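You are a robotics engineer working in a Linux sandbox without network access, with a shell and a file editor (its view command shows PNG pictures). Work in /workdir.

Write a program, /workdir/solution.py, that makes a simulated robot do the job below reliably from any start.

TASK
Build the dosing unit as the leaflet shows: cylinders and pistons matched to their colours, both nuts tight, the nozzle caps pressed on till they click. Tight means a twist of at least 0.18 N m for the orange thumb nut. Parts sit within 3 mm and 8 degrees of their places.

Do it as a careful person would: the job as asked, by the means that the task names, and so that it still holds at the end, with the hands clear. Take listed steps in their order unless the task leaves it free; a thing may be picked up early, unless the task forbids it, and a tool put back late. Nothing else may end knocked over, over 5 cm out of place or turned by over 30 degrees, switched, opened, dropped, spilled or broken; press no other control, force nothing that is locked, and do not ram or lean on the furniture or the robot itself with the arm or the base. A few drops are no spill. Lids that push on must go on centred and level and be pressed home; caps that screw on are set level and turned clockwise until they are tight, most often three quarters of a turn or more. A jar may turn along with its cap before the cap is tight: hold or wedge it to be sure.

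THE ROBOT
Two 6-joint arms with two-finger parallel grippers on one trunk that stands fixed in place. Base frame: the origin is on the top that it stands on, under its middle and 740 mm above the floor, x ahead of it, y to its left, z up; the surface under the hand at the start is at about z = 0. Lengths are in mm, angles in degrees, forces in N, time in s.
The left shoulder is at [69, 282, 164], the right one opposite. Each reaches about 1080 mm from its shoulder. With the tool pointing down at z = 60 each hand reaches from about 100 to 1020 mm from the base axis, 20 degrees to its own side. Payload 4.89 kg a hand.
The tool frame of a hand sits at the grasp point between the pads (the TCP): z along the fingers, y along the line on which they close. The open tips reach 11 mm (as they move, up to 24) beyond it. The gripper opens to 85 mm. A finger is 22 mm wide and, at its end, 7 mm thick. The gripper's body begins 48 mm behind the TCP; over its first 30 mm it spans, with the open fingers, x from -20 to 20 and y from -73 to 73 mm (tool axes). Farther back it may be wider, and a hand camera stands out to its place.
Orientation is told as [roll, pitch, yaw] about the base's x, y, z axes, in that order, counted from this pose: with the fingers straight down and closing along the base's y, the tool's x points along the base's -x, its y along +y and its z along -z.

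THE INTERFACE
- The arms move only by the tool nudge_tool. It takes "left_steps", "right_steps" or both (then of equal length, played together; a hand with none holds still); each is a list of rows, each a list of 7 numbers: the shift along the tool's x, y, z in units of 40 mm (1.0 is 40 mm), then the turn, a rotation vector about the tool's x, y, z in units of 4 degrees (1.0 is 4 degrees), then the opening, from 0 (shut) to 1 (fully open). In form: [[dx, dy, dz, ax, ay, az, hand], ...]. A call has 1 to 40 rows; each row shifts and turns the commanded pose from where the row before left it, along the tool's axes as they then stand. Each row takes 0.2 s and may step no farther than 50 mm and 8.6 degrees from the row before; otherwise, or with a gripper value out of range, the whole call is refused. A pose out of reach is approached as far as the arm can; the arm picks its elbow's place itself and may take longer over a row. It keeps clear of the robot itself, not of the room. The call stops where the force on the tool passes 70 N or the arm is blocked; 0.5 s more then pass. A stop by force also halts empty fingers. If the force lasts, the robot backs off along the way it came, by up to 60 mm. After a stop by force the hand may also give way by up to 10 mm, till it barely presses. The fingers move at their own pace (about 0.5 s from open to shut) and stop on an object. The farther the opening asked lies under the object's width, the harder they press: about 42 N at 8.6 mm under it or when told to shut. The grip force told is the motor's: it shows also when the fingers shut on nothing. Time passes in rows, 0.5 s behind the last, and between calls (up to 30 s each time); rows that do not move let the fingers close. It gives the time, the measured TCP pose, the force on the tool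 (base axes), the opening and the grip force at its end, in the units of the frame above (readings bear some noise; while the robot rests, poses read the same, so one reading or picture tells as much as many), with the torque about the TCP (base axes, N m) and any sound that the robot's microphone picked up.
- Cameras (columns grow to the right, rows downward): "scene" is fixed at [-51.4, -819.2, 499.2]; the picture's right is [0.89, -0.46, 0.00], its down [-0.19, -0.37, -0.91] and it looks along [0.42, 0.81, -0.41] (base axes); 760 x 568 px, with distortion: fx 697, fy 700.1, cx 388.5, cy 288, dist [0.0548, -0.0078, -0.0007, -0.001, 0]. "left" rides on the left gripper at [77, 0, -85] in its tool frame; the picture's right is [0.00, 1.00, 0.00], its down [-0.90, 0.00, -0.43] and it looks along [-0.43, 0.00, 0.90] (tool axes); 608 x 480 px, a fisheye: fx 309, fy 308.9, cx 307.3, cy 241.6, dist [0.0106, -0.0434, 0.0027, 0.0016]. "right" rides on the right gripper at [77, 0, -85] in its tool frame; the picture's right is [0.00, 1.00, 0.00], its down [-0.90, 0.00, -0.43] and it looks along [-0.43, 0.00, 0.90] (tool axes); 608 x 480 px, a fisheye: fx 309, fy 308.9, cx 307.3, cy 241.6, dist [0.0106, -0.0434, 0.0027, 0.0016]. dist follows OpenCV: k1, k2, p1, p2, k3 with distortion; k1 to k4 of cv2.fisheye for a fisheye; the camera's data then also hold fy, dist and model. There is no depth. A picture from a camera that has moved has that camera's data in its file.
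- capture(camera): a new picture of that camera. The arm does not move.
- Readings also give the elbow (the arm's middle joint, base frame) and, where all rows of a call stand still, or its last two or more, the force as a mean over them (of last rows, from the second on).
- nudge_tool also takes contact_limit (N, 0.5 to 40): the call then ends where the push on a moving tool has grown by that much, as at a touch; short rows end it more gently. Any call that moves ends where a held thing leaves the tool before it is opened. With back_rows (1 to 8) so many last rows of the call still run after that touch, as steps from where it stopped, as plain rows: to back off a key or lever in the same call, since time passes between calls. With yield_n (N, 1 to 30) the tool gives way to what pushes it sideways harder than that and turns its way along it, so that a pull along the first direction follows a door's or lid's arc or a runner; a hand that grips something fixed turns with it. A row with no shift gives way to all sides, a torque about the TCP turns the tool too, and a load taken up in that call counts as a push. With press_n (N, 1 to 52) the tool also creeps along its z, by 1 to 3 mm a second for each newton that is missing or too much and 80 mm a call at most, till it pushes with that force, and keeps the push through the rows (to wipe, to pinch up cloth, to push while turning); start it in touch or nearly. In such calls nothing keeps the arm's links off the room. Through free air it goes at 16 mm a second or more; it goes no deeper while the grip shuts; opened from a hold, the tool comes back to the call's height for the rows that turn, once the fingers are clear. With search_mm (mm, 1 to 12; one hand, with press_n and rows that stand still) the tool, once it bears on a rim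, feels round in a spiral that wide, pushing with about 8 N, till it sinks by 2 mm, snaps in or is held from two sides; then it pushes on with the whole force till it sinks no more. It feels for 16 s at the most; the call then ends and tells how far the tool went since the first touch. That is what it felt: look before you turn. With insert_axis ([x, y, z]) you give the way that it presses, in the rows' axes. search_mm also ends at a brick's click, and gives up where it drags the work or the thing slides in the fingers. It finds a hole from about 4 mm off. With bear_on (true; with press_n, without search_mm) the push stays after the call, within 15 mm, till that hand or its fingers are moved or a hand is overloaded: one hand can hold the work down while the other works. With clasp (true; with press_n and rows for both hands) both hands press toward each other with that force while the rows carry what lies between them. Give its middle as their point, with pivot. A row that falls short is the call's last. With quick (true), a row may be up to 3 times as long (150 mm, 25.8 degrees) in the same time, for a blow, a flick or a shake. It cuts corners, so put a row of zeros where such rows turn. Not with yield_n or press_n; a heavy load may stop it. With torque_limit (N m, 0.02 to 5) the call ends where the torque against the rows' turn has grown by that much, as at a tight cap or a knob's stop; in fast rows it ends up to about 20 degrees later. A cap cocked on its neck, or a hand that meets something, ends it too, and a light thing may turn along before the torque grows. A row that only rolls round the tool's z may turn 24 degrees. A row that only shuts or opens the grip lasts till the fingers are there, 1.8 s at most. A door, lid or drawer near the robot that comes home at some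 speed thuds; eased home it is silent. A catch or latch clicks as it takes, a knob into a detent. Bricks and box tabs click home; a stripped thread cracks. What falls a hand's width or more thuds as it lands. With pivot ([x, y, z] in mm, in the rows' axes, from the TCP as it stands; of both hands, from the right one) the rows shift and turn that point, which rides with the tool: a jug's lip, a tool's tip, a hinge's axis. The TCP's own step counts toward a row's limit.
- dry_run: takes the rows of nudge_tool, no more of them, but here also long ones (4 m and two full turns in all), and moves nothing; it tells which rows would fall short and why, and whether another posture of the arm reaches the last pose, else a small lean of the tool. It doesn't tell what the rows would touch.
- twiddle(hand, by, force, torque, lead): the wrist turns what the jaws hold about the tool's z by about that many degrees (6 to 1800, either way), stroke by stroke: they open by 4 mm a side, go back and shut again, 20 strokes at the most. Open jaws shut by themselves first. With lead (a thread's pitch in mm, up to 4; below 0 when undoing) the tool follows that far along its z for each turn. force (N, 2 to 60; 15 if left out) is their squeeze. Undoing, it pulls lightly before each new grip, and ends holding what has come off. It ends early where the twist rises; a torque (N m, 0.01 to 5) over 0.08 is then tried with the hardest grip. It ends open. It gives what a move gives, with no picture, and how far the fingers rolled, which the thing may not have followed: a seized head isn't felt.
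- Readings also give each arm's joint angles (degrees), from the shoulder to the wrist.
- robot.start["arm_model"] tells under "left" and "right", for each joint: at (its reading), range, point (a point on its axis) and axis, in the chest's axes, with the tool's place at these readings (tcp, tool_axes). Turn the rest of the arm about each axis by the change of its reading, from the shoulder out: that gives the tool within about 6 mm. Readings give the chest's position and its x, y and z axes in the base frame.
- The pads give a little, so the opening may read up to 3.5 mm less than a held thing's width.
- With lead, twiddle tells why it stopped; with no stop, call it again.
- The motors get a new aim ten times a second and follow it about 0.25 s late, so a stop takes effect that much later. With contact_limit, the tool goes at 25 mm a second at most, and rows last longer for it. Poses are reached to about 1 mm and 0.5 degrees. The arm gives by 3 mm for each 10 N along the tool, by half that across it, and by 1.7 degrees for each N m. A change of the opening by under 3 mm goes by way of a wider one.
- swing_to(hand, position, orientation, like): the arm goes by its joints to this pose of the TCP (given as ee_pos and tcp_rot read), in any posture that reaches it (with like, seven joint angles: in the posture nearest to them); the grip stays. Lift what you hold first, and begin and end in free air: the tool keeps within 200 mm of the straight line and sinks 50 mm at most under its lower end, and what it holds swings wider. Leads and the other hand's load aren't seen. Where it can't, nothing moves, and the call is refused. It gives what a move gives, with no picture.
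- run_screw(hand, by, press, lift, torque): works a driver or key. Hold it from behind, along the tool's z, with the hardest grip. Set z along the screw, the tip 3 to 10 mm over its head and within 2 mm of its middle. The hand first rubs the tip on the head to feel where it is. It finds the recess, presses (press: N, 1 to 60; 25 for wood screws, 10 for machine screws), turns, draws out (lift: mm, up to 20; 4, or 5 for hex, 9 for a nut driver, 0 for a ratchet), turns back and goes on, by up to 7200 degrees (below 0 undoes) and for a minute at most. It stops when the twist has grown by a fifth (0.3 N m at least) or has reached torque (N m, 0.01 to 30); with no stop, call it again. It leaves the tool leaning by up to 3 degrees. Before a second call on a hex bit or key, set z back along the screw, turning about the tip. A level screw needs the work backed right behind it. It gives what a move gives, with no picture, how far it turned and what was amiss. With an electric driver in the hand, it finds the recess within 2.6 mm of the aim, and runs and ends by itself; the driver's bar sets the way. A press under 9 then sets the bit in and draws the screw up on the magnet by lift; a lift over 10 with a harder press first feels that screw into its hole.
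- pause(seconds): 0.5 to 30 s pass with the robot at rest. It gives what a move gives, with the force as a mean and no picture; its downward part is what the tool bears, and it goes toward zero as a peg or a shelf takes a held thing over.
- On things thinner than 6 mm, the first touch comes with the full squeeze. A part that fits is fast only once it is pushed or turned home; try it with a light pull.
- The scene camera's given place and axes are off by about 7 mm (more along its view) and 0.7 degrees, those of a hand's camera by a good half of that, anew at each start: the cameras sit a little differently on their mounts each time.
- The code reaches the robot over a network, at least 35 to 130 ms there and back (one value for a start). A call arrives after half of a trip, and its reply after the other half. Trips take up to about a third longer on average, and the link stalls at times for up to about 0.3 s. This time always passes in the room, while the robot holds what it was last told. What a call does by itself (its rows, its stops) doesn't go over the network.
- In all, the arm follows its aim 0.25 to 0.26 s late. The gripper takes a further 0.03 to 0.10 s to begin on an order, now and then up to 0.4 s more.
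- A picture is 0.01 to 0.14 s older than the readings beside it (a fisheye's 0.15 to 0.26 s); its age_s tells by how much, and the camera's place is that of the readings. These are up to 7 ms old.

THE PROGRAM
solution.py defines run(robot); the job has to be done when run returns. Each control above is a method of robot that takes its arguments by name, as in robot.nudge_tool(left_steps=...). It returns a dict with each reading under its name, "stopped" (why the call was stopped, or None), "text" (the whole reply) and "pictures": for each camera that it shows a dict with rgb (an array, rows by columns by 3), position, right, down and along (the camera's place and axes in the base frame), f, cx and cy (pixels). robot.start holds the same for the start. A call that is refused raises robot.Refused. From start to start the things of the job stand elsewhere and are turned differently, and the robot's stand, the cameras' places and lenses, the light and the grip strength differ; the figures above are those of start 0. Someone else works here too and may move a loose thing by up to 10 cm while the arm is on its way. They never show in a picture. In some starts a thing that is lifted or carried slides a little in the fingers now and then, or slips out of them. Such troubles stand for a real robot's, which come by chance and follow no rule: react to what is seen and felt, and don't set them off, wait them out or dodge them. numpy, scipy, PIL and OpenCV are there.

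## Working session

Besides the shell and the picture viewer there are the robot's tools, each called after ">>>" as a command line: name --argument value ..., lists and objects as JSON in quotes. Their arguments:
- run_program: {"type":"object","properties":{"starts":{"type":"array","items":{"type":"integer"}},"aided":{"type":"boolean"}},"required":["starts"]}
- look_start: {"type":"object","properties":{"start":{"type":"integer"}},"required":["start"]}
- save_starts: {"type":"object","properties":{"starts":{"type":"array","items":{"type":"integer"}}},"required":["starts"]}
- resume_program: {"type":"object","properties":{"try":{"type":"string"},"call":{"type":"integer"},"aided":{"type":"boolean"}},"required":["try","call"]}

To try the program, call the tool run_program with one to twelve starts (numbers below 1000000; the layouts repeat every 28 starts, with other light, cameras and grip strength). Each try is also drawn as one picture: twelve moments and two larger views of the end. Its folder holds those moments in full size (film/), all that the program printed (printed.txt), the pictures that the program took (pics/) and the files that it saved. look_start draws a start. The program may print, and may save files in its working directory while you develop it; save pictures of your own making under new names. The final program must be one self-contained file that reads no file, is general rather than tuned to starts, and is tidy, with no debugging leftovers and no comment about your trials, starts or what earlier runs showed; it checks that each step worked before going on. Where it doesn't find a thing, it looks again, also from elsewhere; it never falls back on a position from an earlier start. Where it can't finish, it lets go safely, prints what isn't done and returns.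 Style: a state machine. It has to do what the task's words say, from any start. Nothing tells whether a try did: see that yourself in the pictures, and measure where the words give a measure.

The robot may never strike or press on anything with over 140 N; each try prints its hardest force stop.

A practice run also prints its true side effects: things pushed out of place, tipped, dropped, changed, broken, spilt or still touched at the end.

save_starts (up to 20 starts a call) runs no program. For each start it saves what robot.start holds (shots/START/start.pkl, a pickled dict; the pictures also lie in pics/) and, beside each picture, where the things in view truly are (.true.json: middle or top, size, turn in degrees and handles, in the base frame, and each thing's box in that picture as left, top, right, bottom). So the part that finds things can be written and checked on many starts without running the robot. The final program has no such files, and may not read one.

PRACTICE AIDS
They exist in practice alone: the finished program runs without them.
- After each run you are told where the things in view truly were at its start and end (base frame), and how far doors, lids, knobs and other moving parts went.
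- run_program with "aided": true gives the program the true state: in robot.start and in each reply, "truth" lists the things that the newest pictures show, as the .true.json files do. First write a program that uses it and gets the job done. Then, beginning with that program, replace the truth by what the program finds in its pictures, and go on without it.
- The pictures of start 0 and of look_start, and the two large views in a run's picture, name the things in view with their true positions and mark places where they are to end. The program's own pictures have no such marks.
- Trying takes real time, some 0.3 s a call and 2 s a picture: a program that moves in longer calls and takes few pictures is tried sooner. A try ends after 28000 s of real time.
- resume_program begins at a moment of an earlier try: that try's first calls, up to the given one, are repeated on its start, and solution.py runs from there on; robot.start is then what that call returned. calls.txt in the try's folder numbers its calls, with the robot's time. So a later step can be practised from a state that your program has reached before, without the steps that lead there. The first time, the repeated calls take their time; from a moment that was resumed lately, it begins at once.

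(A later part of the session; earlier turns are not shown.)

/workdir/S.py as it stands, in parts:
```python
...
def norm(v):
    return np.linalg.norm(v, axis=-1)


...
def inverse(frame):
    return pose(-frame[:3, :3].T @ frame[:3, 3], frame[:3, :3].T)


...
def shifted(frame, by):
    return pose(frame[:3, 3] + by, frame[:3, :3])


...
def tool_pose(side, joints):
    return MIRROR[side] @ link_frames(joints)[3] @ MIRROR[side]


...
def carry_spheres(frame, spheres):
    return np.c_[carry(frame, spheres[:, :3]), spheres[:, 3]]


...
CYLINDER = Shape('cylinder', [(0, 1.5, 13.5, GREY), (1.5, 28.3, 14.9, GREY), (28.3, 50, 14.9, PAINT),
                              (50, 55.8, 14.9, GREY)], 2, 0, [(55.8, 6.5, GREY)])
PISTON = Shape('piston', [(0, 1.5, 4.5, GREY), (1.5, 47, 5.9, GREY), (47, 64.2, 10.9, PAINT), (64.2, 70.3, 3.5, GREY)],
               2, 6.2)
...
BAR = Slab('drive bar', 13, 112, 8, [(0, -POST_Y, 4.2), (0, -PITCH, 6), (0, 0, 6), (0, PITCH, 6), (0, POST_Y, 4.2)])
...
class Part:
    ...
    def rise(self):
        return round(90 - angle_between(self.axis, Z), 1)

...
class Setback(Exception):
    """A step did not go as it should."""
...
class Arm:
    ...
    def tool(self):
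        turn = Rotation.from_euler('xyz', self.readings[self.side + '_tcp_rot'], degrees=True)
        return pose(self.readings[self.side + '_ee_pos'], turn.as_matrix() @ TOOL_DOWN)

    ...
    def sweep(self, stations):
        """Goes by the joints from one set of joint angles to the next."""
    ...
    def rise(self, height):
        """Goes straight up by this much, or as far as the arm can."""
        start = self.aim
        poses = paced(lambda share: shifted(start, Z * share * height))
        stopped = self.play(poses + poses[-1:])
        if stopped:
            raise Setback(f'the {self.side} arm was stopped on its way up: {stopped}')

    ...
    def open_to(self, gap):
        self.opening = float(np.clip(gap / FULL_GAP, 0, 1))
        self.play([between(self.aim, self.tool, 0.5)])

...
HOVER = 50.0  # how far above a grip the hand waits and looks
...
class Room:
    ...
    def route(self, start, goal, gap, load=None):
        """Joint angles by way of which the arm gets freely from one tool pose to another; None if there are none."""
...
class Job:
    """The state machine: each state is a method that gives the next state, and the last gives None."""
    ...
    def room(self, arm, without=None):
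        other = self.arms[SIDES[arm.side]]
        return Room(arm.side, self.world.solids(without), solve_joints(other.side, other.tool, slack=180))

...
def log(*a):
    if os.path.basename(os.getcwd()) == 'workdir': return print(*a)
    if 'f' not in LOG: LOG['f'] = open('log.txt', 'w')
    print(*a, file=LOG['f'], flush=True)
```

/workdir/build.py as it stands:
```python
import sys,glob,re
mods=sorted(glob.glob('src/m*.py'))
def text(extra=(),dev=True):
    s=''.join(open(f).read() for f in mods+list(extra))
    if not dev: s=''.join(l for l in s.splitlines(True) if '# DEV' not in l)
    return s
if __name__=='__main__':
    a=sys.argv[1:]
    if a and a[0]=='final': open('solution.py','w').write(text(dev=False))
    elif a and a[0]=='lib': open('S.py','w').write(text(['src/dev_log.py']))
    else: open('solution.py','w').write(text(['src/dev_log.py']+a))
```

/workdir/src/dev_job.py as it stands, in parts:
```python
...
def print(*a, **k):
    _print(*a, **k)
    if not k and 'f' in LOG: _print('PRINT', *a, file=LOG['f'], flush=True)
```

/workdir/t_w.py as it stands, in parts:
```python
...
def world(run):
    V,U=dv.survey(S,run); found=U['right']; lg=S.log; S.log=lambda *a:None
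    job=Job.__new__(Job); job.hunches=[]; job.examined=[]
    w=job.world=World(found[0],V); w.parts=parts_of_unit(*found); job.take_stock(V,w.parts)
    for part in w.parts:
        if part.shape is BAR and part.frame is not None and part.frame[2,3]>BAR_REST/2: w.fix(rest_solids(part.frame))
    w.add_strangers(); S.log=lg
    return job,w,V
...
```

>>> run_program --starts '[3080,3081,3082,3083,3084,3086,3087,3088,3091,3103]' --aided true

```text
start 3080: the program ran to its end; ended at 1105 s after 389 calls; force stops 0; side effects: none; picture: runs/025_start3080/film.png
truly, at the start (base frame, mm): red pump cylinder middle [413.0, 143.0, 28.0], turned 10.0 degrees; red piston middle [464.0, -208.0, 36.0], turned -49.0 degrees; filling nozzle middle [470.0, 68.0, 8.0], turned -32.0 degrees; green pump cylinder middle [452.0, 236.0, 28.0], turned -98.0 degrees; green piston middle [460.0, -323.0, 36.0], turned -48.0 degrees; filling nozzle middle [508.0, -222.0, 8.0], turned -155.0 degrees; yellow pump cylinder middle [361.0, 113.0, 28.0], turned 168.0 degrees; yellow piston middle [319.0, -96.0, 36.0], turned -144.0 degrees; filling nozzle middle [527.0, -12.0, 8.0], turned 11.0 degrees; black drive bar middle [261.0, -53.0, 16.0], turned -94.0 degrees; purple nozzle cap middle [212.0, -337.0, 8.0], turned -159.0 degrees; purple nozzle cap middle [514.0, -382.0, 8.0], turned -43.0 degrees; purple nozzle cap middle [259.0, -194.0, 8.0], turned -135.0 degrees; orange thumb nut middle [271.0, 162.0, 9.0], turned 87.0 degrees; orange thumb nut middle [339.0, 227.0, 9.0], turned -152.0 degrees; leaflet middle [636.0, -110.0, 133.0], turned -90.0 degrees
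truly, at the end (base frame, mm): red pump cylinder middle [425.0, -56.0, 40.0], turned -21.0 degrees; red piston middle [426.0, -55.0, 58.0], turned -25.0 degrees; filling nozzle middle [358.0, -164.0, 62.0], turned 132.0 degrees; green pump cylinder middle [425.0, -110.0, 40.0], turned -143.0 degrees; green piston middle [425.0, -110.0, 58.0], turned -19.0 degrees; filling nozzle middle [357.0, -56.0, 62.0], turned 57.0 degrees; yellow pump cylinder middle [426.0, -164.0, 40.0], turned 149.0 degrees; yellow piston middle [426.0, -164.0, 58.0], turned -144.0 degrees; filling nozzle middle [357.0, -110.0, 62.0], turned 71.0 degrees; black drive bar middle [426.0, -110.0, 91.0], turned -90.0 degrees; purple nozzle cap middle [357.0, -110.0, 90.0], turned -144.0 degrees; purple nozzle cap middle [358.0, -164.0, 90.0], turned -13.0 degrees; purple nozzle cap middle [357.0, -56.0, 90.0], turned -135.0 degrees; orange thumb nut middle [425.0, -208.0, 104.0], turned -11.0 degrees; orange thumb nut middle [425.0, -12.0, 104.0], turned 107.0 degrees; worn roller middle [427.0, -520.0, 11.0], turned 90.0 degrees
grasp: the fingers shut to 0 mm instead of holding the nozzle
The dosing unit is built.

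start 3081: the program ran to its end; ended at 1013 s after 345 calls; force stops 0; side effects: none; picture: runs/025_start3081/film.png
truly, at the start (base frame, mm): red pump cylinder middle [484.0, 164.0, 28.0], turned -69.0 degrees; red piston middle [496.0, -188.0, 36.0], turned -127.0 degrees; filling nozzle middle [305.0, -34.0, 8.0], turned -157.0 degrees; green pump cylinder middle [324.0, 251.0, 28.0], turned 124.0 degrees; green piston middle [484.0, -295.0, 36.0], turned -91.0 degrees; filling nozzle middle [205.0, 69.0, 8.0], turned 67.0 degrees; yellow pump cylinder middle [398.0, 105.0, 28.0], turned 73.0 degrees; yellow piston middle [494.0, 44.0, 36.0], turned -138.0 degrees; filling nozzle middle [492.0, -88.0, 8.0], turned -163.0 degrees; black drive bar middle [275.0, -13.0, 16.0], turned -86.0 degrees; purple nozzle cap middle [132.0, -193.0, 8.0], turned 10.0 degrees; purple nozzle cap middle [306.0, -204.0, 8.0], turned 112.0 degrees; purple nozzle cap middle [218.0, -208.0, 8.0], turned 176.0 degrees; orange thumb nut middle [598.0, 192.0, 9.0], turned 77.0 degrees; orange thumb nut middle [478.0, 259.0, 9.0], turned 129.0 degrees; leaflet middle [636.0, -60.0, 133.0], turned -90.0 degrees
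truly, at the end (base frame, mm): red pump cylinder middle [425.0, -6.0, 40.0], turned -99.0 degrees; red piston middle [425.0, -6.0, 58.0], turned -115.0 degrees; filling nozzle middle [357.0, -114.0, 62.0], turned 132.0 degrees; green pump cylinder middle [425.0, -60.0, 40.0], turned 79.0 degrees; green piston middle [425.0, -60.0, 58.0], turned -59.0 degrees; filling nozzle middle [357.0, -60.0, 62.0], turned 62.0 degrees; yellow pump cylinder middle [424.0, -113.0, 40.0], turned 58.0 degrees; yellow piston middle [425.0, -113.0, 58.0], turned -151.0 degrees; filling nozzle middle [357.0, -6.0, 62.0], turned -87.0 degrees; black drive bar middle [425.0, -59.0, 91.0], turned 90.0 degrees; purple nozzle cap middle [357.0, -60.0, 90.0], turned -5.0 degrees; purple nozzle cap middle [357.0, -114.0, 90.0], turned 130.0 degrees; purple nozzle cap middle [357.0, -6.0, 90.0], turned -169.0 degrees; orange thumb nut middle [425.0, -158.0, 104.0], turned 78.0 degrees; orange thumb nut middle [425.0, 38.0, 104.0], turned 10.0 degrees; worn roller middle [427.0, -470.0, 11.0], turned 90.0 degrees
The dosing unit is built.

start 3082: the program ran to its end; ended at 1157 s after 379 calls; force stops 0; side effects: none; picture: runs/025_start3082/film.png
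truly, at the start (base frame, mm): red pump cylinder middle [269.0, 383.0, 28.0], turned -133.0 degrees; red piston middle [371.0, -215.0, 36.0], turned 133.0 degrees; filling nozzle middle [368.0, 46.0, 8.0], turned 14.0 degrees; green pump cylinder middle [222.0, 44.0, 28.0], turned -64.0 degrees; green piston middle [115.0, -113.0, 36.0], turned 24.0 degrees; filling nozzle middle [453.0, -293.0, 8.0], turned 160.0 degrees; yellow pump cylinder middle [434.0, 370.0, 28.0], turned 161.0 degrees; yellow piston middle [373.0, -168.0, 36.0], turned -39.0 degrees; filling nozzle middle [25.0, -130.0, 8.0], turned -126.0 degrees; black drive bar middle [167.0, 100.0, 16.0], turned -90.0 degrees; purple nozzle cap middle [208.0, -9.0, 8.0], turned 21.0 degrees; purple nozzle cap middle [192.0, -155.0, 8.0], turned 102.0 degrees; purple nozzle cap middle [365.0, -94.0, 8.0], turned -42.0 degrees; orange thumb nut middle [303.0, 241.0, 9.0], turned 17.0 degrees; orange thumb nut middle [319.0, 314.0, 9.0], turned 153.0 degrees; leaflet middle [514.0, 20.0, 133.0], turned -86.0 degrees
truly, at the end (base frame, mm): red pump cylinder middle [324.0, 94.0, 40.0], turned 166.0 degrees; red piston middle [324.0, 94.0, 58.0], turned 165.0 degrees; filling nozzle middle [257.0, -14.0, 62.0], turned 116.0 degrees; green pump cylinder middle [325.0, 40.0, 40.0], turned -94.0 degrees; green piston middle [325.0, 40.0, 58.0], turned 10.0 degrees; filling nozzle middle [257.0, 40.0, 62.0], turned -177.0 degrees; yellow pump cylinder middle [325.0, -14.0, 40.0], turned 100.0 degrees; yellow piston middle [324.0, -14.0, 58.0], turned -25.0 degrees; black drive bar middle [325.0, 40.0, 91.0], turned -90.0 degrees; purple nozzle cap middle [257.0, -14.0, 90.0], turned 65.0 degrees; purple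 nozzle cap middle [257.0, 94.0, 90.0], turned 116.0 degrees; purple nozzle cap middle [257.0, 40.0, 90.0], turned 93.0 degrees; orange thumb nut middle [325.0, 138.0, 104.0], turned -88.0 degrees; orange thumb nut middle [325.0, -58.0, 104.0], turned 35.0 degrees; leaflet middle [536.0, -620.0, 133.0], turned -90.0 degrees; steel rotor middle [387.0, -450.0, 19.0], turned 90.0 degrees
transfer: the nozzle has shifted in the fingers
transfer: the left arm did not get through: stopped in row 31 (left hand): the held thing left the tool; the commanded pose is now the measured one
The dosing unit is built.

start 3083: the program ran to its end; ended at 1035 s after 360 calls; force stops 0; side effects: none; picture: runs/025_start3083/film.png
truly, at the start (base frame, mm): red pump cylinder middle [339.0, 61.0, 28.0], turned 57.0 degrees; red piston middle [488.0, -173.0, 36.0], turned -32.0 degrees; filling nozzle middle [502.0, -316.0, 8.0], turned -46.0 degrees; green pump cylinder middle [208.0, -130.0, 28.0], turned 79.0 degrees; green piston middle [281.0, -269.0, 36.0], turned -86.0 degrees; filling nozzle middle [501.0, -451.0, 8.0], turned 98.0 degrees; yellow pump cylinder middle [313.0, 187.0, 28.0], turned 49.0 degrees; yellow piston middle [444.0, -283.0, 36.0], turned -48.0 degrees; filling nozzle middle [179.0, -290.0, 8.0], turned -43.0 degrees; black drive bar middle [271.0, -83.0, 16.0], turned -96.0 degrees; purple nozzle cap middle [250.0, -359.0, 8.0], turned 110.0 degrees; purple nozzle cap middle [490.0, -405.0, 8.0], turned -103.0 degrees; purple nozzle cap middle [291.0, -423.0, 8.0], turned 55.0 degrees; orange thumb nut middle [433.0, 44.0, 9.0], turned 178.0 degrees; orange thumb nut middle [430.0, 112.0, 9.0], turned 10.0 degrees;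 roller middle [467.0, -510.0, 11.0], turned 90.0 degrees
truly, at the end (base frame, mm): red pump cylinder middle [425.0, -106.0, 40.0], turned 42.0 degrees; red piston middle [425.0, -106.0, 58.0], turned -19.0 degrees; filling nozzle middle [357.0, -214.0, 62.0], turned 4.0 degrees; green pump cylinder middle [425.0, -160.0, 40.0], turned 64.0 degrees; green piston middle [425.0, -160.0, 58.0], turned -86.0 degrees; filling nozzle middle [357.0, -159.0, 62.0], turned 8.0 degrees; yellow pump cylinder middle [425.0, -213.0, 40.0], turned 19.0 degrees; yellow piston middle [425.0, -213.0, 58.0], turned -1.0 degrees; filling nozzle middle [357.0, -106.0, 62.0], turned 56.0 degrees; black drive bar middle [425.0, -159.0, 91.0], turned -90.0 degrees; purple nozzle cap middle [357.0, -159.0, 90.0], turned 123.0 degrees; purple nozzle cap middle [357.0, -106.0, 90.0], turned -57.0 degrees; purple nozzle cap middle [357.0, -214.0, 90.0], turned 87.0 degrees; orange thumb nut middle [425.0, -258.0, 104.0], turned 90.0 degrees; orange thumb nut middle [425.0, -62.0, 104.0], turned -77.0 degrees; roller middle [407.0, -510.0, 11.0], turned 90.0 degrees
transfer: the right arm was stopped on its way up: stopped in row 7 (right hand): the held thing left the tool; the commanded pose is now the measured one
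The dosing unit is built.

start 3084: the program ran to its end; ended at 945 s after 318 calls; force stops 0; side effects: none; picture: runs/025_start3084/film.png
truly, at the start (base frame, mm): red pump cylinder middle [289.0, 213.0, 28.0], turned 15.0 degrees; red piston middle [395.0, -84.0, 36.0], turned 47.0 degrees; filling nozzle middle [153.0, -190.0, 8.0], turned 158.0 degrees; green pump cylinder middle [102.0, 135.0, 28.0], turned 32.0 degrees; green piston middle [250.0, -101.0, 36.0], turned -22.0 degrees; filling nozzle middle [187.0, -107.0, 8.0], turned 25.0 degrees; yellow pump cylinder middle [358.0, 243.0, 28.0], turned -153.0 degrees; yellow piston middle [466.0, -218.0, 36.0], turned 142.0 degrees; filling nozzle middle [291.0, -153.0, 8.0], turned -179.0 degrees; black drive bar middle [230.0, 126.0, 16.0], turned -88.0 degrees; purple nozzle cap middle [213.0, -200.0, 8.0], turned 128.0 degrees; purple nozzle cap middle [270.0, -238.0, 8.0], turned 2.0 degrees; purple nozzle cap middle [264.0, -44.0, 8.0], turned 10.0 degrees; orange thumb nut middle [340.0, 346.0, 9.0], turned 35.0 degrees; orange thumb nut middle [386.0, 192.0, 9.0], turned 178.0 degrees; leaflet middle [580.0, 77.0, 133.0], turned -91.0 degrees
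truly, at the end (base frame, mm): red pump cylinder middle [375.0, 94.0, 40.0], turned -15.0 degrees; red piston middle [375.0, 94.0, 58.0], turned 123.0 degrees; filling nozzle middle [307.0, 94.0, 62.0], turned 139.0 degrees; green pump cylinder middle [375.0, 40.0, 40.0], turned 62.0 degrees; green piston middle [375.0, 40.0, 58.0], turned -28.0 degrees; filling nozzle middle [307.0, 40.0, 62.0], turned 131.0 degrees; yellow pump cylinder middle [376.0, -14.0, 40.0], turned 177.0 degrees; yellow piston middle [375.0, -14.0, 58.0], turned 154.0 degrees; filling nozzle middle [307.0, -13.0, 62.0], turned -163.0 degrees; black drive bar middle [375.0, 40.0, 91.0], turned -90.0 degrees; purple nozzle cap middle [307.0, 40.0, 90.0], turned 144.0 degrees; purple nozzle cap middle [307.0, 94.0, 90.0], turned 32.0 degrees; purple nozzle cap middle [307.0, -13.0, 90.0], turned 40.0 degrees; orange thumb nut middle [375.0, -58.0, 104.0], turned -99.0 degrees; orange thumb nut middle [375.0, 138.0, 104.0], turned 14.0 degrees; leaflet middle [586.0, -620.0, 133.0], turned -90.0 degrees
The dosing unit is built.

start 3086: the program ran to its end; ended at 967 s after 343 calls; force stops 0; side effects: none; picture: runs/025_start3086/film.png
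truly, at the start (base frame, mm): red pump cylinder middle [404.0, 187.0, 28.0], turned -128.0 degrees; red piston middle [327.0, -99.0, 36.0], turned 23.0 degrees; filling nozzle middle [521.0, -174.0, 8.0], turned 150.0 degrees; green pump cylinder middle [208.0, 76.0, 28.0], turned 141.0 degrees; green piston middle [139.0, -243.0, 36.0], turned -11.0 degrees; filling nozzle middle [247.0, -268.0, 8.0], turned -81.0 degrees; yellow pump cylinder middle [527.0, 235.0, 28.0], turned 118.0 degrees; yellow piston middle [330.0, -146.0, 36.0], turned 142.0 degrees; filling nozzle middle [348.0, -187.0, 8.0], turned -75.0 degrees; black drive bar middle [267.0, 0.0, 16.0], turned -90.0 degrees; purple nozzle cap middle [195.0, -47.0, 8.0], turned 36.0 degrees; purple nozzle cap middle [479.0, -323.0, 8.0], turned 52.0 degrees; purple nozzle cap middle [201.0, -103.0, 8.0], turned 69.0 degrees; orange thumb nut middle [485.0, -168.0, 9.0], turned 121.0 degrees; orange thumb nut middle [337.0, 165.0, 9.0], turned -132.0 degrees; leaflet middle [636.0, -60.0, 133.0], turned -90.0 degrees
truly, at the end (base frame, mm): red pump cylinder middle [424.0, -6.0, 40.0], turned -159.0 degrees; red piston middle [425.0, -6.0, 58.0], turned 62.0 degrees; filling nozzle middle [357.0, -6.0, 62.0], turned -108.0 degrees; green pump cylinder middle [426.0, -60.0, 40.0], turned 140.0 degrees; green piston middle [426.0, -60.0, 58.0], turned -42.0 degrees; filling nozzle middle [357.0, -60.0, 62.0], turned 49.0 degrees; yellow pump cylinder middle [424.0, -114.0, 40.0], turned 73.0 degrees; yellow piston middle [425.0, -114.0, 58.0], turned 175.0 degrees; filling nozzle middle [356.0, -114.0, 62.0], turned 34.0 degrees; black drive bar middle [425.0, -60.0, 91.0], turned -90.0 degrees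; purple nozzle cap middle [357.0, -6.0, 90.0], turned 35.0 degrees; purple nozzle cap middle [357.0, -60.0, 90.0], turned 82.0 degrees; purple nozzle cap middle [356.0, -114.0, 90.0], turned 54.0 degrees; orange thumb nut middle [425.0, -158.0, 104.0], turned -174.0 degrees; orange thumb nut middle [425.0, 38.0, 104.0], turned 121.0 degrees; worn roller middle [427.0, -470.0, 11.0], turned 90.0 degrees
The dosing unit is built.

start 3087: the program ran to its end; ended at 1010 s after 330 calls; force stops 0; side effects: none; picture: runs/025_start3087/film.png
truly, at the start (base frame, mm): red pump cylinder middle [614.0, 238.0, 28.0], turned -163.0 degrees; red piston middle [321.0, -360.0, 36.0], turned -3.0 degrees; filling nozzle middle [226.0, -211.0, 8.0], turned -83.0 degrees; green pump cylinder middle [273.0, 173.0, 28.0], turned 173.0 degrees; green piston middle [150.0, -293.0, 36.0], turned -30.0 degrees; filling nozzle middle [306.0, -146.0, 8.0], turned 82.0 degrees; yellow pump cylinder middle [359.0, 190.0, 28.0], turned -169.0 degrees; yellow piston middle [155.0, -119.0, 36.0], turned 163.0 degrees; filling nozzle middle [454.0, -117.0, 8.0], turned 10.0 degrees; black drive bar middle [217.0, -26.0, 16.0], turned -92.0 degrees; purple nozzle cap middle [244.0, -308.0, 8.0], turned 33.0 degrees; purple nozzle cap middle [129.0, 40.0, 8.0], turned -154.0 degrees; purple nozzle cap middle [430.0, -296.0, 8.0], turned 129.0 degrees; orange thumb nut middle [415.0, 213.0, 9.0], turned 167.0 degrees; orange thumb nut middle [428.0, 115.0, 9.0], turned 26.0 degrees; leaflet middle [586.0, -10.0, 133.0], turned -90.0 degrees
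truly, at the end (base frame, mm): red pump cylinder middle [375.0, 44.0, 40.0], turned 167.0 degrees; red piston middle [375.0, 43.0, 58.0], turned 56.0 degrees; filling nozzle middle [307.0, -10.0, 62.0], turned 180.0 degrees; green pump cylinder middle [375.0, -10.0, 40.0], turned 159.0 degrees; green piston middle [375.0, -10.0, 58.0], turned -60.0 degrees; filling nozzle middle [307.0, -64.0, 62.0], turned 82.0 degrees; yellow pump cylinder middle [375.0, -63.0, 40.0], turned 161.0 degrees; yellow piston middle [375.0, -64.0, 58.0], turned 151.0 degrees; filling nozzle middle [307.0, 44.0, 62.0], turned 109.0 degrees; black drive bar middle [375.0, -10.0, 91.0], turned -90.0 degrees; purple nozzle cap middle [307.0, 44.0, 90.0], turned 61.0 degrees; purple nozzle cap middle [307.0, -10.0, 90.0], turned 178.0 degrees; purple nozzle cap middle [307.0, -64.0, 90.0], turned 159.0 degrees; orange thumb nut middle [375.0, -108.0, 104.0], turned 65.0 degrees; orange thumb nut middle [375.0, 88.0, 104.0], turned -93.0 degrees; steel rotor middle [437.0, -500.0, 19.0], turned 90.0 degrees
The dosing unit is built.

start 3088: the program ran to its end; ended at 1008 s after 339 calls; force stops 0; side effects: none; picture: runs/025_start3088/film.png
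truly, at the start (base frame, mm): red pump cylinder middle [298.0, 192.0, 28.0], turned 78.0 degrees; red piston middle [401.0, -136.0, 36.0], turned 96.0 degrees; filling nozzle middle [414.0, -272.0, 8.0], turned 157.0 degrees; green pump cylinder middle [53.0, 115.0, 28.0], turned 81.0 degrees; green piston middle [371.0, -28.0, 36.0], turned 156.0 degrees; filling nozzle middle [402.0, -23.0, 8.0], turned 76.0 degrees; yellow pump cylinder middle [222.0, 37.0, 28.0], turned 90.0 degrees; yellow piston middle [84.0, 31.0, 36.0], turned 131.0 degrees; filling nozzle middle [201.0, -156.0, 8.0], turned 0.0 degrees; black drive bar middle [143.0, 86.0, 16.0], turned -89.0 degrees; purple nozzle cap middle [228.0, -84.0, 8.0], turned 67.0 degrees; purple nozzle cap middle [412.0, 94.0, 8.0], turned 27.0 degrees; purple nozzle cap middle [392.0, -210.0, 8.0], turned -79.0 degrees; orange thumb nut middle [386.0, 38.0, 9.0], turned -34.0 degrees; orange thumb nut middle [260.0, 273.0, 9.0], turned 87.0 degrees; leaflet middle [536.0, 40.0, 133.0], turned -90.0 degrees
truly, at the end (base frame, mm): red pump cylinder middle [325.0, 94.0, 40.0], turned 47.0 degrees; red piston middle [325.0, 94.0, 58.0], turned 125.0 degrees; filling nozzle middle [257.0, 41.0, 62.0], turned 108.0 degrees; green pump cylinder middle [325.0, 40.0, 40.0], turned 97.0 degrees; green piston middle [325.0, 40.0, 58.0], turned -172.0 degrees; filling nozzle middle [257.0, 94.0, 62.0], turned 117.0 degrees; yellow pump cylinder middle [324.0, -14.0, 40.0], turned 60.0 degrees; yellow piston middle [325.0, -14.0, 58.0], turned 56.0 degrees; filling nozzle middle [257.0, -14.0, 62.0], turned 93.0 degrees; black drive bar middle [325.0, 40.0, 91.0], turned -90.0 degrees; purple nozzle cap middle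 [257.0, -14.0, 90.0], turned 67.0 degrees; purple nozzle cap middle [257.0, 94.0, 90.0], turned 42.0 degrees; purple nozzle cap middle [257.0, 41.0, 90.0], turned -50.0 degrees; orange thumb nut middle [325.0, 138.0, 104.0], turned -152.0 degrees; orange thumb nut middle [325.0, -58.0, 104.0], turned -14.0 degrees; leaflet middle [536.0, -620.0, 133.0], turned -90.0 degrees
The dosing unit is built.

start 3091: the program ran to its end; ended at 1069 s after 352 calls; force stops 0; side effects: none; picture: runs/025_start3091/film.png
truly, at the start (base frame, mm): red pump cylinder middle [196.0, 99.0, 28.0], turned -117.0 degrees; red piston middle [395.0, -191.0, 36.0], turned -172.0 degrees; filling nozzle middle [386.0, -28.0, 8.0], turned -137.0 degrees; green pump cylinder middle [278.0, 96.0, 28.0], turned 59.0 degrees; filling nozzle middle [349.0, -241.0, 8.0], turned -55.0 degrees; yellow pump cylinder middle [269.0, 266.0, 28.0], turned -113.0 degrees; yellow piston middle [225.0, -179.0, 36.0], turned -1.0 degrees; filling nozzle middle [225.0, -229.0, 8.0], turned -12.0 degrees; black drive bar middle [166.0, -54.0, 16.0], turned -95.0 degrees; purple nozzle cap middle [397.0, -120.0, 8.0], turned 145.0 degrees; purple nozzle cap middle [70.0, -94.0, 8.0], turned 51.0 degrees; purple nozzle cap middle [194.0, -301.0, 8.0], turned -11.0 degrees; orange thumb nut middle [394.0, 30.0, 9.0], turned -88.0 degrees; orange thumb nut middle [337.0, 53.0, 9.0], turned -1.0 degrees; leaflet middle [528.0, -115.0, 133.0], turned -91.0 degrees; grey parts block middle [297.0, -350.0, 14.0], turned -90.0 degrees
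truly, at the end (base frame, mm): red pump cylinder middle [326.0, -56.0, 40.0], turned -116.0 degrees; red piston middle [326.0, -56.0, 58.0], turned -160.0 degrees; filling nozzle middle [258.0, -110.0, 62.0], turned 78.0 degrees; green pump cylinder middle [325.0, -110.0, 40.0], turned 43.0 degrees; green piston middle [325.0, -110.0, 58.0], turned -130.0 degrees; filling nozzle middle [257.0, -164.0, 62.0], turned -52.0 degrees; yellow pump cylinder middle [325.0, -164.0, 40.0], turned -173.0 degrees; yellow piston middle [325.0, -164.0, 58.0], turned 29.0 degrees; filling nozzle middle [257.0, -56.0, 62.0], turned 95.0 degrees; black drive bar middle [325.0, -110.0, 91.0], turned -90.0 degrees; purple nozzle cap middle [257.0, -164.0, 90.0], turned 130.0 degrees; purple nozzle cap middle [258.0, -110.0, 90.0], turned 20.0 degrees; purple nozzle cap middle [257.0, -56.0, 90.0], turned 139.0 degrees; orange thumb nut middle [325.0, -12.0, 104.0], turned -180.0 degrees; orange thumb nut middle [325.0, -208.0, 104.0], turned -140.0 degrees; roller middle [397.0, -520.0, 11.0], turned 90.0 degrees
The dosing unit is built.

start 3103: the program ran to its end; ended at 1039 s after 338 calls; force stops 0; side effects: none; picture: runs/025_start3103/film.png
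truly, at the start (base frame, mm): red pump cylinder middle [363.0, 251.0, 28.0], turned -14.0 degrees; red piston middle [217.0, -133.0, 36.0], turned -93.0 degrees; filling nozzle middle [303.0, -278.0, 8.0], turned 0.0 degrees; green pump cylinder middle [500.0, -52.0, 28.0], turned 105.0 degrees; green piston middle [563.0, -285.0, 36.0], turned 126.0 degrees; filling nozzle middle [415.0, -151.0, 8.0], turned -38.0 degrees; yellow pump cylinder middle [417.0, 234.0, 28.0], turned -166.0 degrees; yellow piston middle [231.0, -375.0, 36.0], turned 79.0 degrees; filling nozzle middle [531.0, -348.0, 8.0], turned 70.0 degrees; black drive bar middle [292.0, -13.0, 16.0], turned -88.0 degrees; purple nozzle cap middle [122.0, 26.0, 8.0], turned 146.0 degrees; purple nozzle cap middle [474.0, -155.0, 8.0], turned 22.0 degrees; purple nozzle cap middle [276.0, -181.0, 8.0], turned 144.0 degrees; orange thumb nut middle [498.0, 287.0, 9.0], turned -48.0 degrees; orange thumb nut middle [227.0, 177.0, 9.0], turned -40.0 degrees; leaflet middle [636.0, -10.0, 133.0], turned -90.0 degrees
truly, at the end (base frame, mm): red pump cylinder middle [425.0, 44.0, 40.0], turned -58.0 degrees; red piston middle [425.0, 43.0, 58.0], turned -78.0 degrees; filling nozzle middle [357.0, 44.0, 62.0], turned 134.0 degrees; green pump cylinder middle [426.0, -10.0, 40.0], turned 106.0 degrees; green piston middle [426.0, -11.0, 58.0], turned 152.0 degrees; filling nozzle middle [357.0, -64.0, 62.0], turned 54.0 degrees; yellow pump cylinder middle [426.0, -64.0, 40.0], turned 165.0 degrees; yellow piston middle [425.0, -64.0, 58.0], turned 80.0 degrees; filling nozzle middle [357.0, -10.0, 62.0], turned 131.0 degrees; black drive bar middle [425.0, -10.0, 91.0], turned -90.0 degrees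; purple nozzle cap middle [357.0, -64.0, 90.0], turned 130.0 degrees; purple nozzle cap middle [357.0, 44.0, 90.0], turned 67.0 degrees; purple nozzle cap middle [357.0, -10.0, 90.0], turned 159.0 degrees; orange thumb nut middle [425.0, -108.0, 104.0], turned -165.0 degrees; orange thumb nut middle [425.0, 88.0, 104.0], turned -130.0 degrees; blue rotor disc middle [397.0, -500.0, 4.0], turned 90.0 degrees
the nozzle is not where it was seen
The dosing unit is built.
```

```bash
cd /workdir; sort -k2 -n /tmp/mem.txt | tail -1; for s in 3080 3082 3083 3103; do echo == $s; grep -B3 -A7 "SETBACK\|is not where" runs/025_start$s/log.txt | grep -v "^PRINT.*:\|lead .* 0\.[0-5]\|cpu)" | cut -c1-170; done; grep -h "hold " runs/025*/log.txt | cut -c1-100; grep -h "^insert" runs/025*/log.txt | grep -v "nudge 0 0" | cut -c1-100
```

```text
06:00:25 2801 1183
== 3080
== t708 call 220 nozzle [529.58 -24.75   7.9 ] left c24 slant F g14/8 lift 0.0 to [480.  257.    7.9]
recheck nozzle 0.98 [529.59 -24.54   7.9 ] [ 0.15 -0.99  0.  ]
!! SETBACK in grasp: the fingers shut to 0 mm instead of holding the nozzle
** recover done t736 call 226
   lead nozzle 0.94 [490.46 -62.15   7.9 ] [-0.32 -0.95  0.  ]
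** find done t762 call 235
== t762 call 235 nozzle [490.46 -62.15   7.9 ] right c14 slant F g14/8 lift 0.0 to [153.  140.    7.9]
recheck nozzle 0.89 [490.55 -61.75   7.9 ] [-0.33 -0.94  0.  ]
== 3082
== t837 call 248 nozzle [ 435.22 -295.57    7.9 ] left c25 slant -65 g14/8 lift 12.0 to [257.03  94.14  32.  ]
recheck nozzle 0.84 [ 434.69 -296.13    7.9 ] [-1.    0.01  0.  ]
   hold nozzle [ 5.84 -1.35 -1.45] 0.85 2.9
!! SETBACK in check_hold: the nozzle has shifted in the fingers
!! SETBACK in transfer: the nozzle has shifted in the fingers
** recover done t874 call 261
insert nozzle nudge 0 0 height -4.9 lift 0 off [-0.45 -0.27] 
recheck nozzle 0.88 [ 434.55 -296.16    7.9 ] [-1.    0.02  0.  ]
== t894 call 270 nozzle [ 434.55 -296.16    7.9 ] right c27 slant 65 g14/5 lift 15.0 to [257.03  94.14  32.  ]
recheck nozzle 0.77 [ 435.16 -296.13    7.9 ] [-1.    0.01  0.  ]
insert nozzle nudge 0 0 height 15.4 lift 15.0 off [-0.39 -0.07] 
--
== t938 call 287 nozzle [370.8   34.09   7.9 ] left c18 slant F g14/8 lift 0.0 to [ 477.  -310.     7.9]
recheck nozzle 0.91 [370.9   34.15   7.9 ] [ 0.28 -0.96  0.  ]
    296 nudge_tool stopped in row 31 (left hand): the held thing left the tool; the commanded pose is now the measured one [436.9, -318.4, 135.4] 0.0 thud
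!! SETBACK in transfer: the left arm did not get through: stopped in row 31 (left hand): the held thing left the tool; the commanded pose is now the measured one
** recover done t972 call 297
   lead nozzle 0.99 [ 440.03 -312.79    7.9 ] [-1.   -0.02  0.  ]
** find done t1002 call 307
== t1002 call 307 nozzle [ 440.03 -312.79    7.9 ] right c24 slant 65 g14/8 lift 12.0 to [256.89 -13.86  32.  ]
recheck nozzle 0.76 [ 439.66 -312.88    7.9 ] [-1.   -0.02  0.  ]
insert nozzle nudge 0 0 height 11.3 lift 12.0 off [ 0.07 -0.71] 
== 3083
== t700 call 208 nozzle [ 513.21 -449.12    7.9 ] right c21 slant -65 g14/8 lift 12.0 to [ 357.02 -159.88   32.  ]
recheck nozzle 1.02 [ 513.54 -449.08    7.9 ] [0.99 0.15 0.  ]
    216 nudge_tool stopped in row 7 (right hand): the held thing left the tool; the commanded pose is now the measured one [519.5, -448.3, 78.4] 0.0 
!! SETBACK in transfer: the right arm was stopped on its way up: stopped in row 7 (right hand): the held thing left the tool; the commanded pose is now the measured one
** recover done t719 call 217
** find done t737 call 225
== t737 call 225 nozzle [ 492.99 -324.43    7.9 ] right c21 slant -45 g14/8 lift 15.0 to [ 357.   -213.88   32.  ]
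recheck nozzle 1.0 [ 493.03 -324.47    7.9 ] [-0.72 -0.69  0.  ]
insert nozzle nudge 0 0 height 14.3 lift 15.0 off [-0.09  0.19] 
== 3103
== t826 call 251 nozzle [ 409.88 -162.18   16.63] left c15 slant N g14/8 lift 3.0 to [195.  -82.    7.9]
recheck nozzle -0.33 [ 410.28 -162.15   15.36] [-0.46 -0.47 -0.75]
PRINT the nozzle is not where it was seen
   lead nozzle 1.09 [ 407.68 -160.67    7.9 ] [-0.62 -0.79  0.  ]
== t850 call 254 nozzle [ 407.68 -160.67    7.9 ] right c30 slant -90 g14/8 lift 0.0 to [330.  188.    7.9]
recheck nozzle 0.8 [ 407.94 -161.06    7.9 ] [-0.61 -0.79  0.  ]
insert nozzle nudge 0 0 height -0.4 lift 0.0 off [ 0.45 -0.33] 
recheck nozzle 0.8 [329.59 230.18   7.9 ] [-0.01  1.    0.  ]
== t906 call 272 nozzle [329.59 230.18   7.9 ] left c19 slant -45 g14/8 lift 15.0 to [357.08 -64.02  32.  ]
   hold nozzle [ 5.84 -1.35 -1.45] 0.85 2.9
   hold nozzle [ 0.2   0.07 -1.34] 0.48 0.8
   hold nozzle [ 4.79 -4.01 -0.14] 0.61 1.6
```

```bash
cd /workdir && python3 - <<'EOF'
import glob,re
for d in sorted(glob.glob('runs/01[5-9]*')+glob.glob('runs/02*')):
    try: L=open(d+'/log.txt').read().splitlines()
    except: continue
    cur=''; n=0
    for l in L:
        if l.startswith('== '): cur=l; n+=1
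        if ('left the tool' in l and 'nudge_tool' in l) or ('SETBACK in check_hold' in l and 'slipped' in l): print(d[5:],n,re.sub(r'\s+',' ',cur)[3:110],'|',re.sub(r'stopped in (row \d+).*one',r'\1',l.strip())[:80])
EOF
sed -n '/^22[1-6] /p' runs/025_start3080/moves.txt | cut -c1-220; sed -n '/^21[2-6] /p' runs/025_start3083/moves.txt | cut -c1-200
```

```text
015_start2805 1 t93 call 50 yellow cylinder [335.94 334.34 39.15] left c3 slant 0 g14/8 lift 0.0 to [ 425.06 -114.03 12. ] | 58 nudge_tool row 7 [336.6, 333.8, 110.5] 0.3
015_start2805 8 t316 call 158 drive bar [239.96 51.5 15.65] left c3 slant 0 g14/8 lift 0.0 to [425.04 -60.03 87. ] | 166 nudge_tool row 7 [239.2, 51.1, 83.7] 0.0
015_start2805 14 t984 call 332 nozzle [ 470.06 -317.2 7.9 ] right c33 slant 65 g8/8 lift 12.0 to [357.02 -6.05 32. ] | 341 nudge_tool row 1 [466.4, -320.7, 77.7] 0.0
017_start2815 13 t778 call 246 nozzle [227.52 -61.35 7.9 ] left c31 slant -65 g14/8 lift 12.0 to [306.85 -64.06 32. ] | 256 nudge_tool row 1 [228.7, -58.1, 78.7] 0.0
017_start2815 14 t821 call 266 nozzle [240.72 -16.18 7.9 ] right c13 slant F g14/8 lift 0.0 to [507. 320. 7.9] | 274 nudge_tool row 7 [240.4, -16.6, 85.4] 0.0
017_start2823 12 t772 call 243 nozzle [ 303.1 -289.17 7.9 ] right c4 slant 90 g14/8 lift 0.0 to [330. 272. 7.9] | 252 nudge_tool row 1 [302.4, -289.7, 75.6] 0.0
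018_start2810 10 t523 call 192 nut [581.56 214.55 11.7 ] left c4 slant 0 g14/8 lift 0.0 to [ 424.74 -157.98 95. ] | 201 nudge_tool row 25 [500.4, 211.4, 346.6] 0.0 thud
021_start2812 7 t336 call 163 drive bar [270.71 -65.52 15.87] right c4 slant 0 g14/8 lift 0.0 to [ 425.08 -109.88 87. ] | 170 nudge_tool row 7 [269.4, -65.4, 82.3] 0.0
021_start2812 15 t916 call 306 cap [ 324. -302.49 7.8 ] right c3 slant 15 g14/8 lift 0.0 to [ 357.08 -109.87 82.3 ] | 314 nudge_tool row 7 [330.4, -303.0, 78.2] 0.0
021_start2820 14 t868 call 302 nozzle [ 334.26 -260.95 7.9 ] right c10 slant 90 g14/8 lift 0.0 to [345. 332. 7.9] | 311 nudge_tool row 33 [343.7, 269.9, 128.9] 0.2
024_start3052 12 t771 call 240 nozzle [462.98 56.73 7.9 ] left c4 slant 105 g14/8 lift 0.0 to [522. 215. 7.9] | 249 nudge_tool row 13 [485.9, 211.7, 52.4] 0.0
025_start3082 15 t938 call 287 nozzle [370.8 34.09 7.9 ] left c18 slant F g14/8 lift 0.0 to [ 477. -310. 7.9] | 296 nudge_tool row 31 [436.9, -318.4, 135.4] 0.0 thud
025_start3083 10 t700 call 208 nozzle [ 513.21 -449.12 7.9 ] right c21 slant -65 g14/8 lift 12.0 to [ 357.02 -159.88 32. ] | 216 nudge_tool row 7 [519.5, -448.3, 78.4] 0.0
221 hover nudge_tool left 14 t 730.7 [525.7, -23.7, 84.2] [0.1, 5.2, 9.8] F [0.4, 0.2, 0.4] M [-0.04, 0.0, -0.03] gap 30.3 0.0  
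223 grasp nudge_tool left 6 t 732.8 [526.7, -24.8, 71.2] [0.0, 5.0, 8.9] F [-0.4, 0.0, -0.6] M [-0.01, 0.0, -0.01] gap 30.3 0.0  
224 grasp nudge_tool left 9 t 735.2 [527.0, -24.8, 37.3] [0.0, 5.0, 8.9] F [-0.8, 0.6, -0.4] M [0.03, -0.03, 0.04] gap 30.3 0.0  
225 grasp nudge_tool left 1 t 736.2 [526.9, -25.3, 37.4] [0.0, 5.0, 8.9] F [0.4, 0.7, 0.5] M [0.01, -0.03, 0.02] gap 0.1 28.5  
212 grasp nudge_tool right 6 t 713.1 [519.4, -448.3, 63.1] [0.1, 24.9, 8.2] F [-0.2, 0.0, 0.2] M [0.0, -0.02, 0.03] gap 30.4 0.0  
213 grasp nudge_tool right 9 t 715.5 [518.3, -447.9, 28.7] [0.1, 25.0, 8.7] F [0.2, 0.0, -0.4] M [0.0, -0.03, 0.0] gap 30.4 0.1  
214 grasp nudge_tool right 1 t 717.0 [518.3, -447.9, 28.7] [0.1, 24.9, 8.7] F [0.3, 0.2, -0.6] M [0.02, -0.02, 0.01] gap 16.0 28.1  
216 transfer nudge_tool right 7 t 719.3 [519.5, -448.3, 78.4] [-0.2, 25.3, 8.7] F [0.4, 0.7, -0.1] M [-0.02, 0.01, 0.0] gap 0.0 20.4  stopped in row 7 (right hand): the held thing left the tool; the c
```

```bash
cd /workdir && cp -r src old/src_025 && cat > src/dev_drop.py <<'EOF'


_transfer = Job.transfer
DROP = dict(done=set(), rng=None)
def transfer(self):
    arm, target, part = self.arm, self.plan.target, self.part
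    if DROP['rng'] is None: DROP['rng'] = np.random.default_rng(int(abs(self.world.base[0, 3] * 1000)) % 100000)
    rng = DROP['rng']
    if not self.bound_for_seat or part.shape in DROP['done'] or rng.random() < (0.5 if part.shape in (BAR, CYLINDER, PISTON) else 0.35):
        return _transfer(self)
    DROP['done'].add(part.shape)
    arm.rise(HOVER)
    over = shifted(target.frame, Z * (target.mouth + 25 - target.frame[2, 3])) @ inverse(self.grip)
    st = self.room(arm, part).route(arm.aim, over, arm.gap, carry_spheres(self.grip, part.shape.spheres))
    path = [a + s * (b - a) for a, b in zip(st, st[1:]) for s in np.linspace(0, 1, 40)]
    want = rng.uniform(5, 70)
    k = max(i for i, j in enumerate(path) if i == 0 or norm((tool_pose(arm.side, j) - over)[:2, 3]) > want)
    arm.sweep(st[:k // 40 + 1] + [path[k]])
    arm.open_to(arm.gap + 14); arm.open_to(0)
    log('DROPPED', part, 'at', (arm.tool[:3, 3] - self.world.base[:3, 3]).round(), arm.heard)
    raise Setback('test drop')
Job.transfer = transfer
EOF
python3 build.py src/dev_job.py src/dev_drop.py
```

```text
(no output)
```

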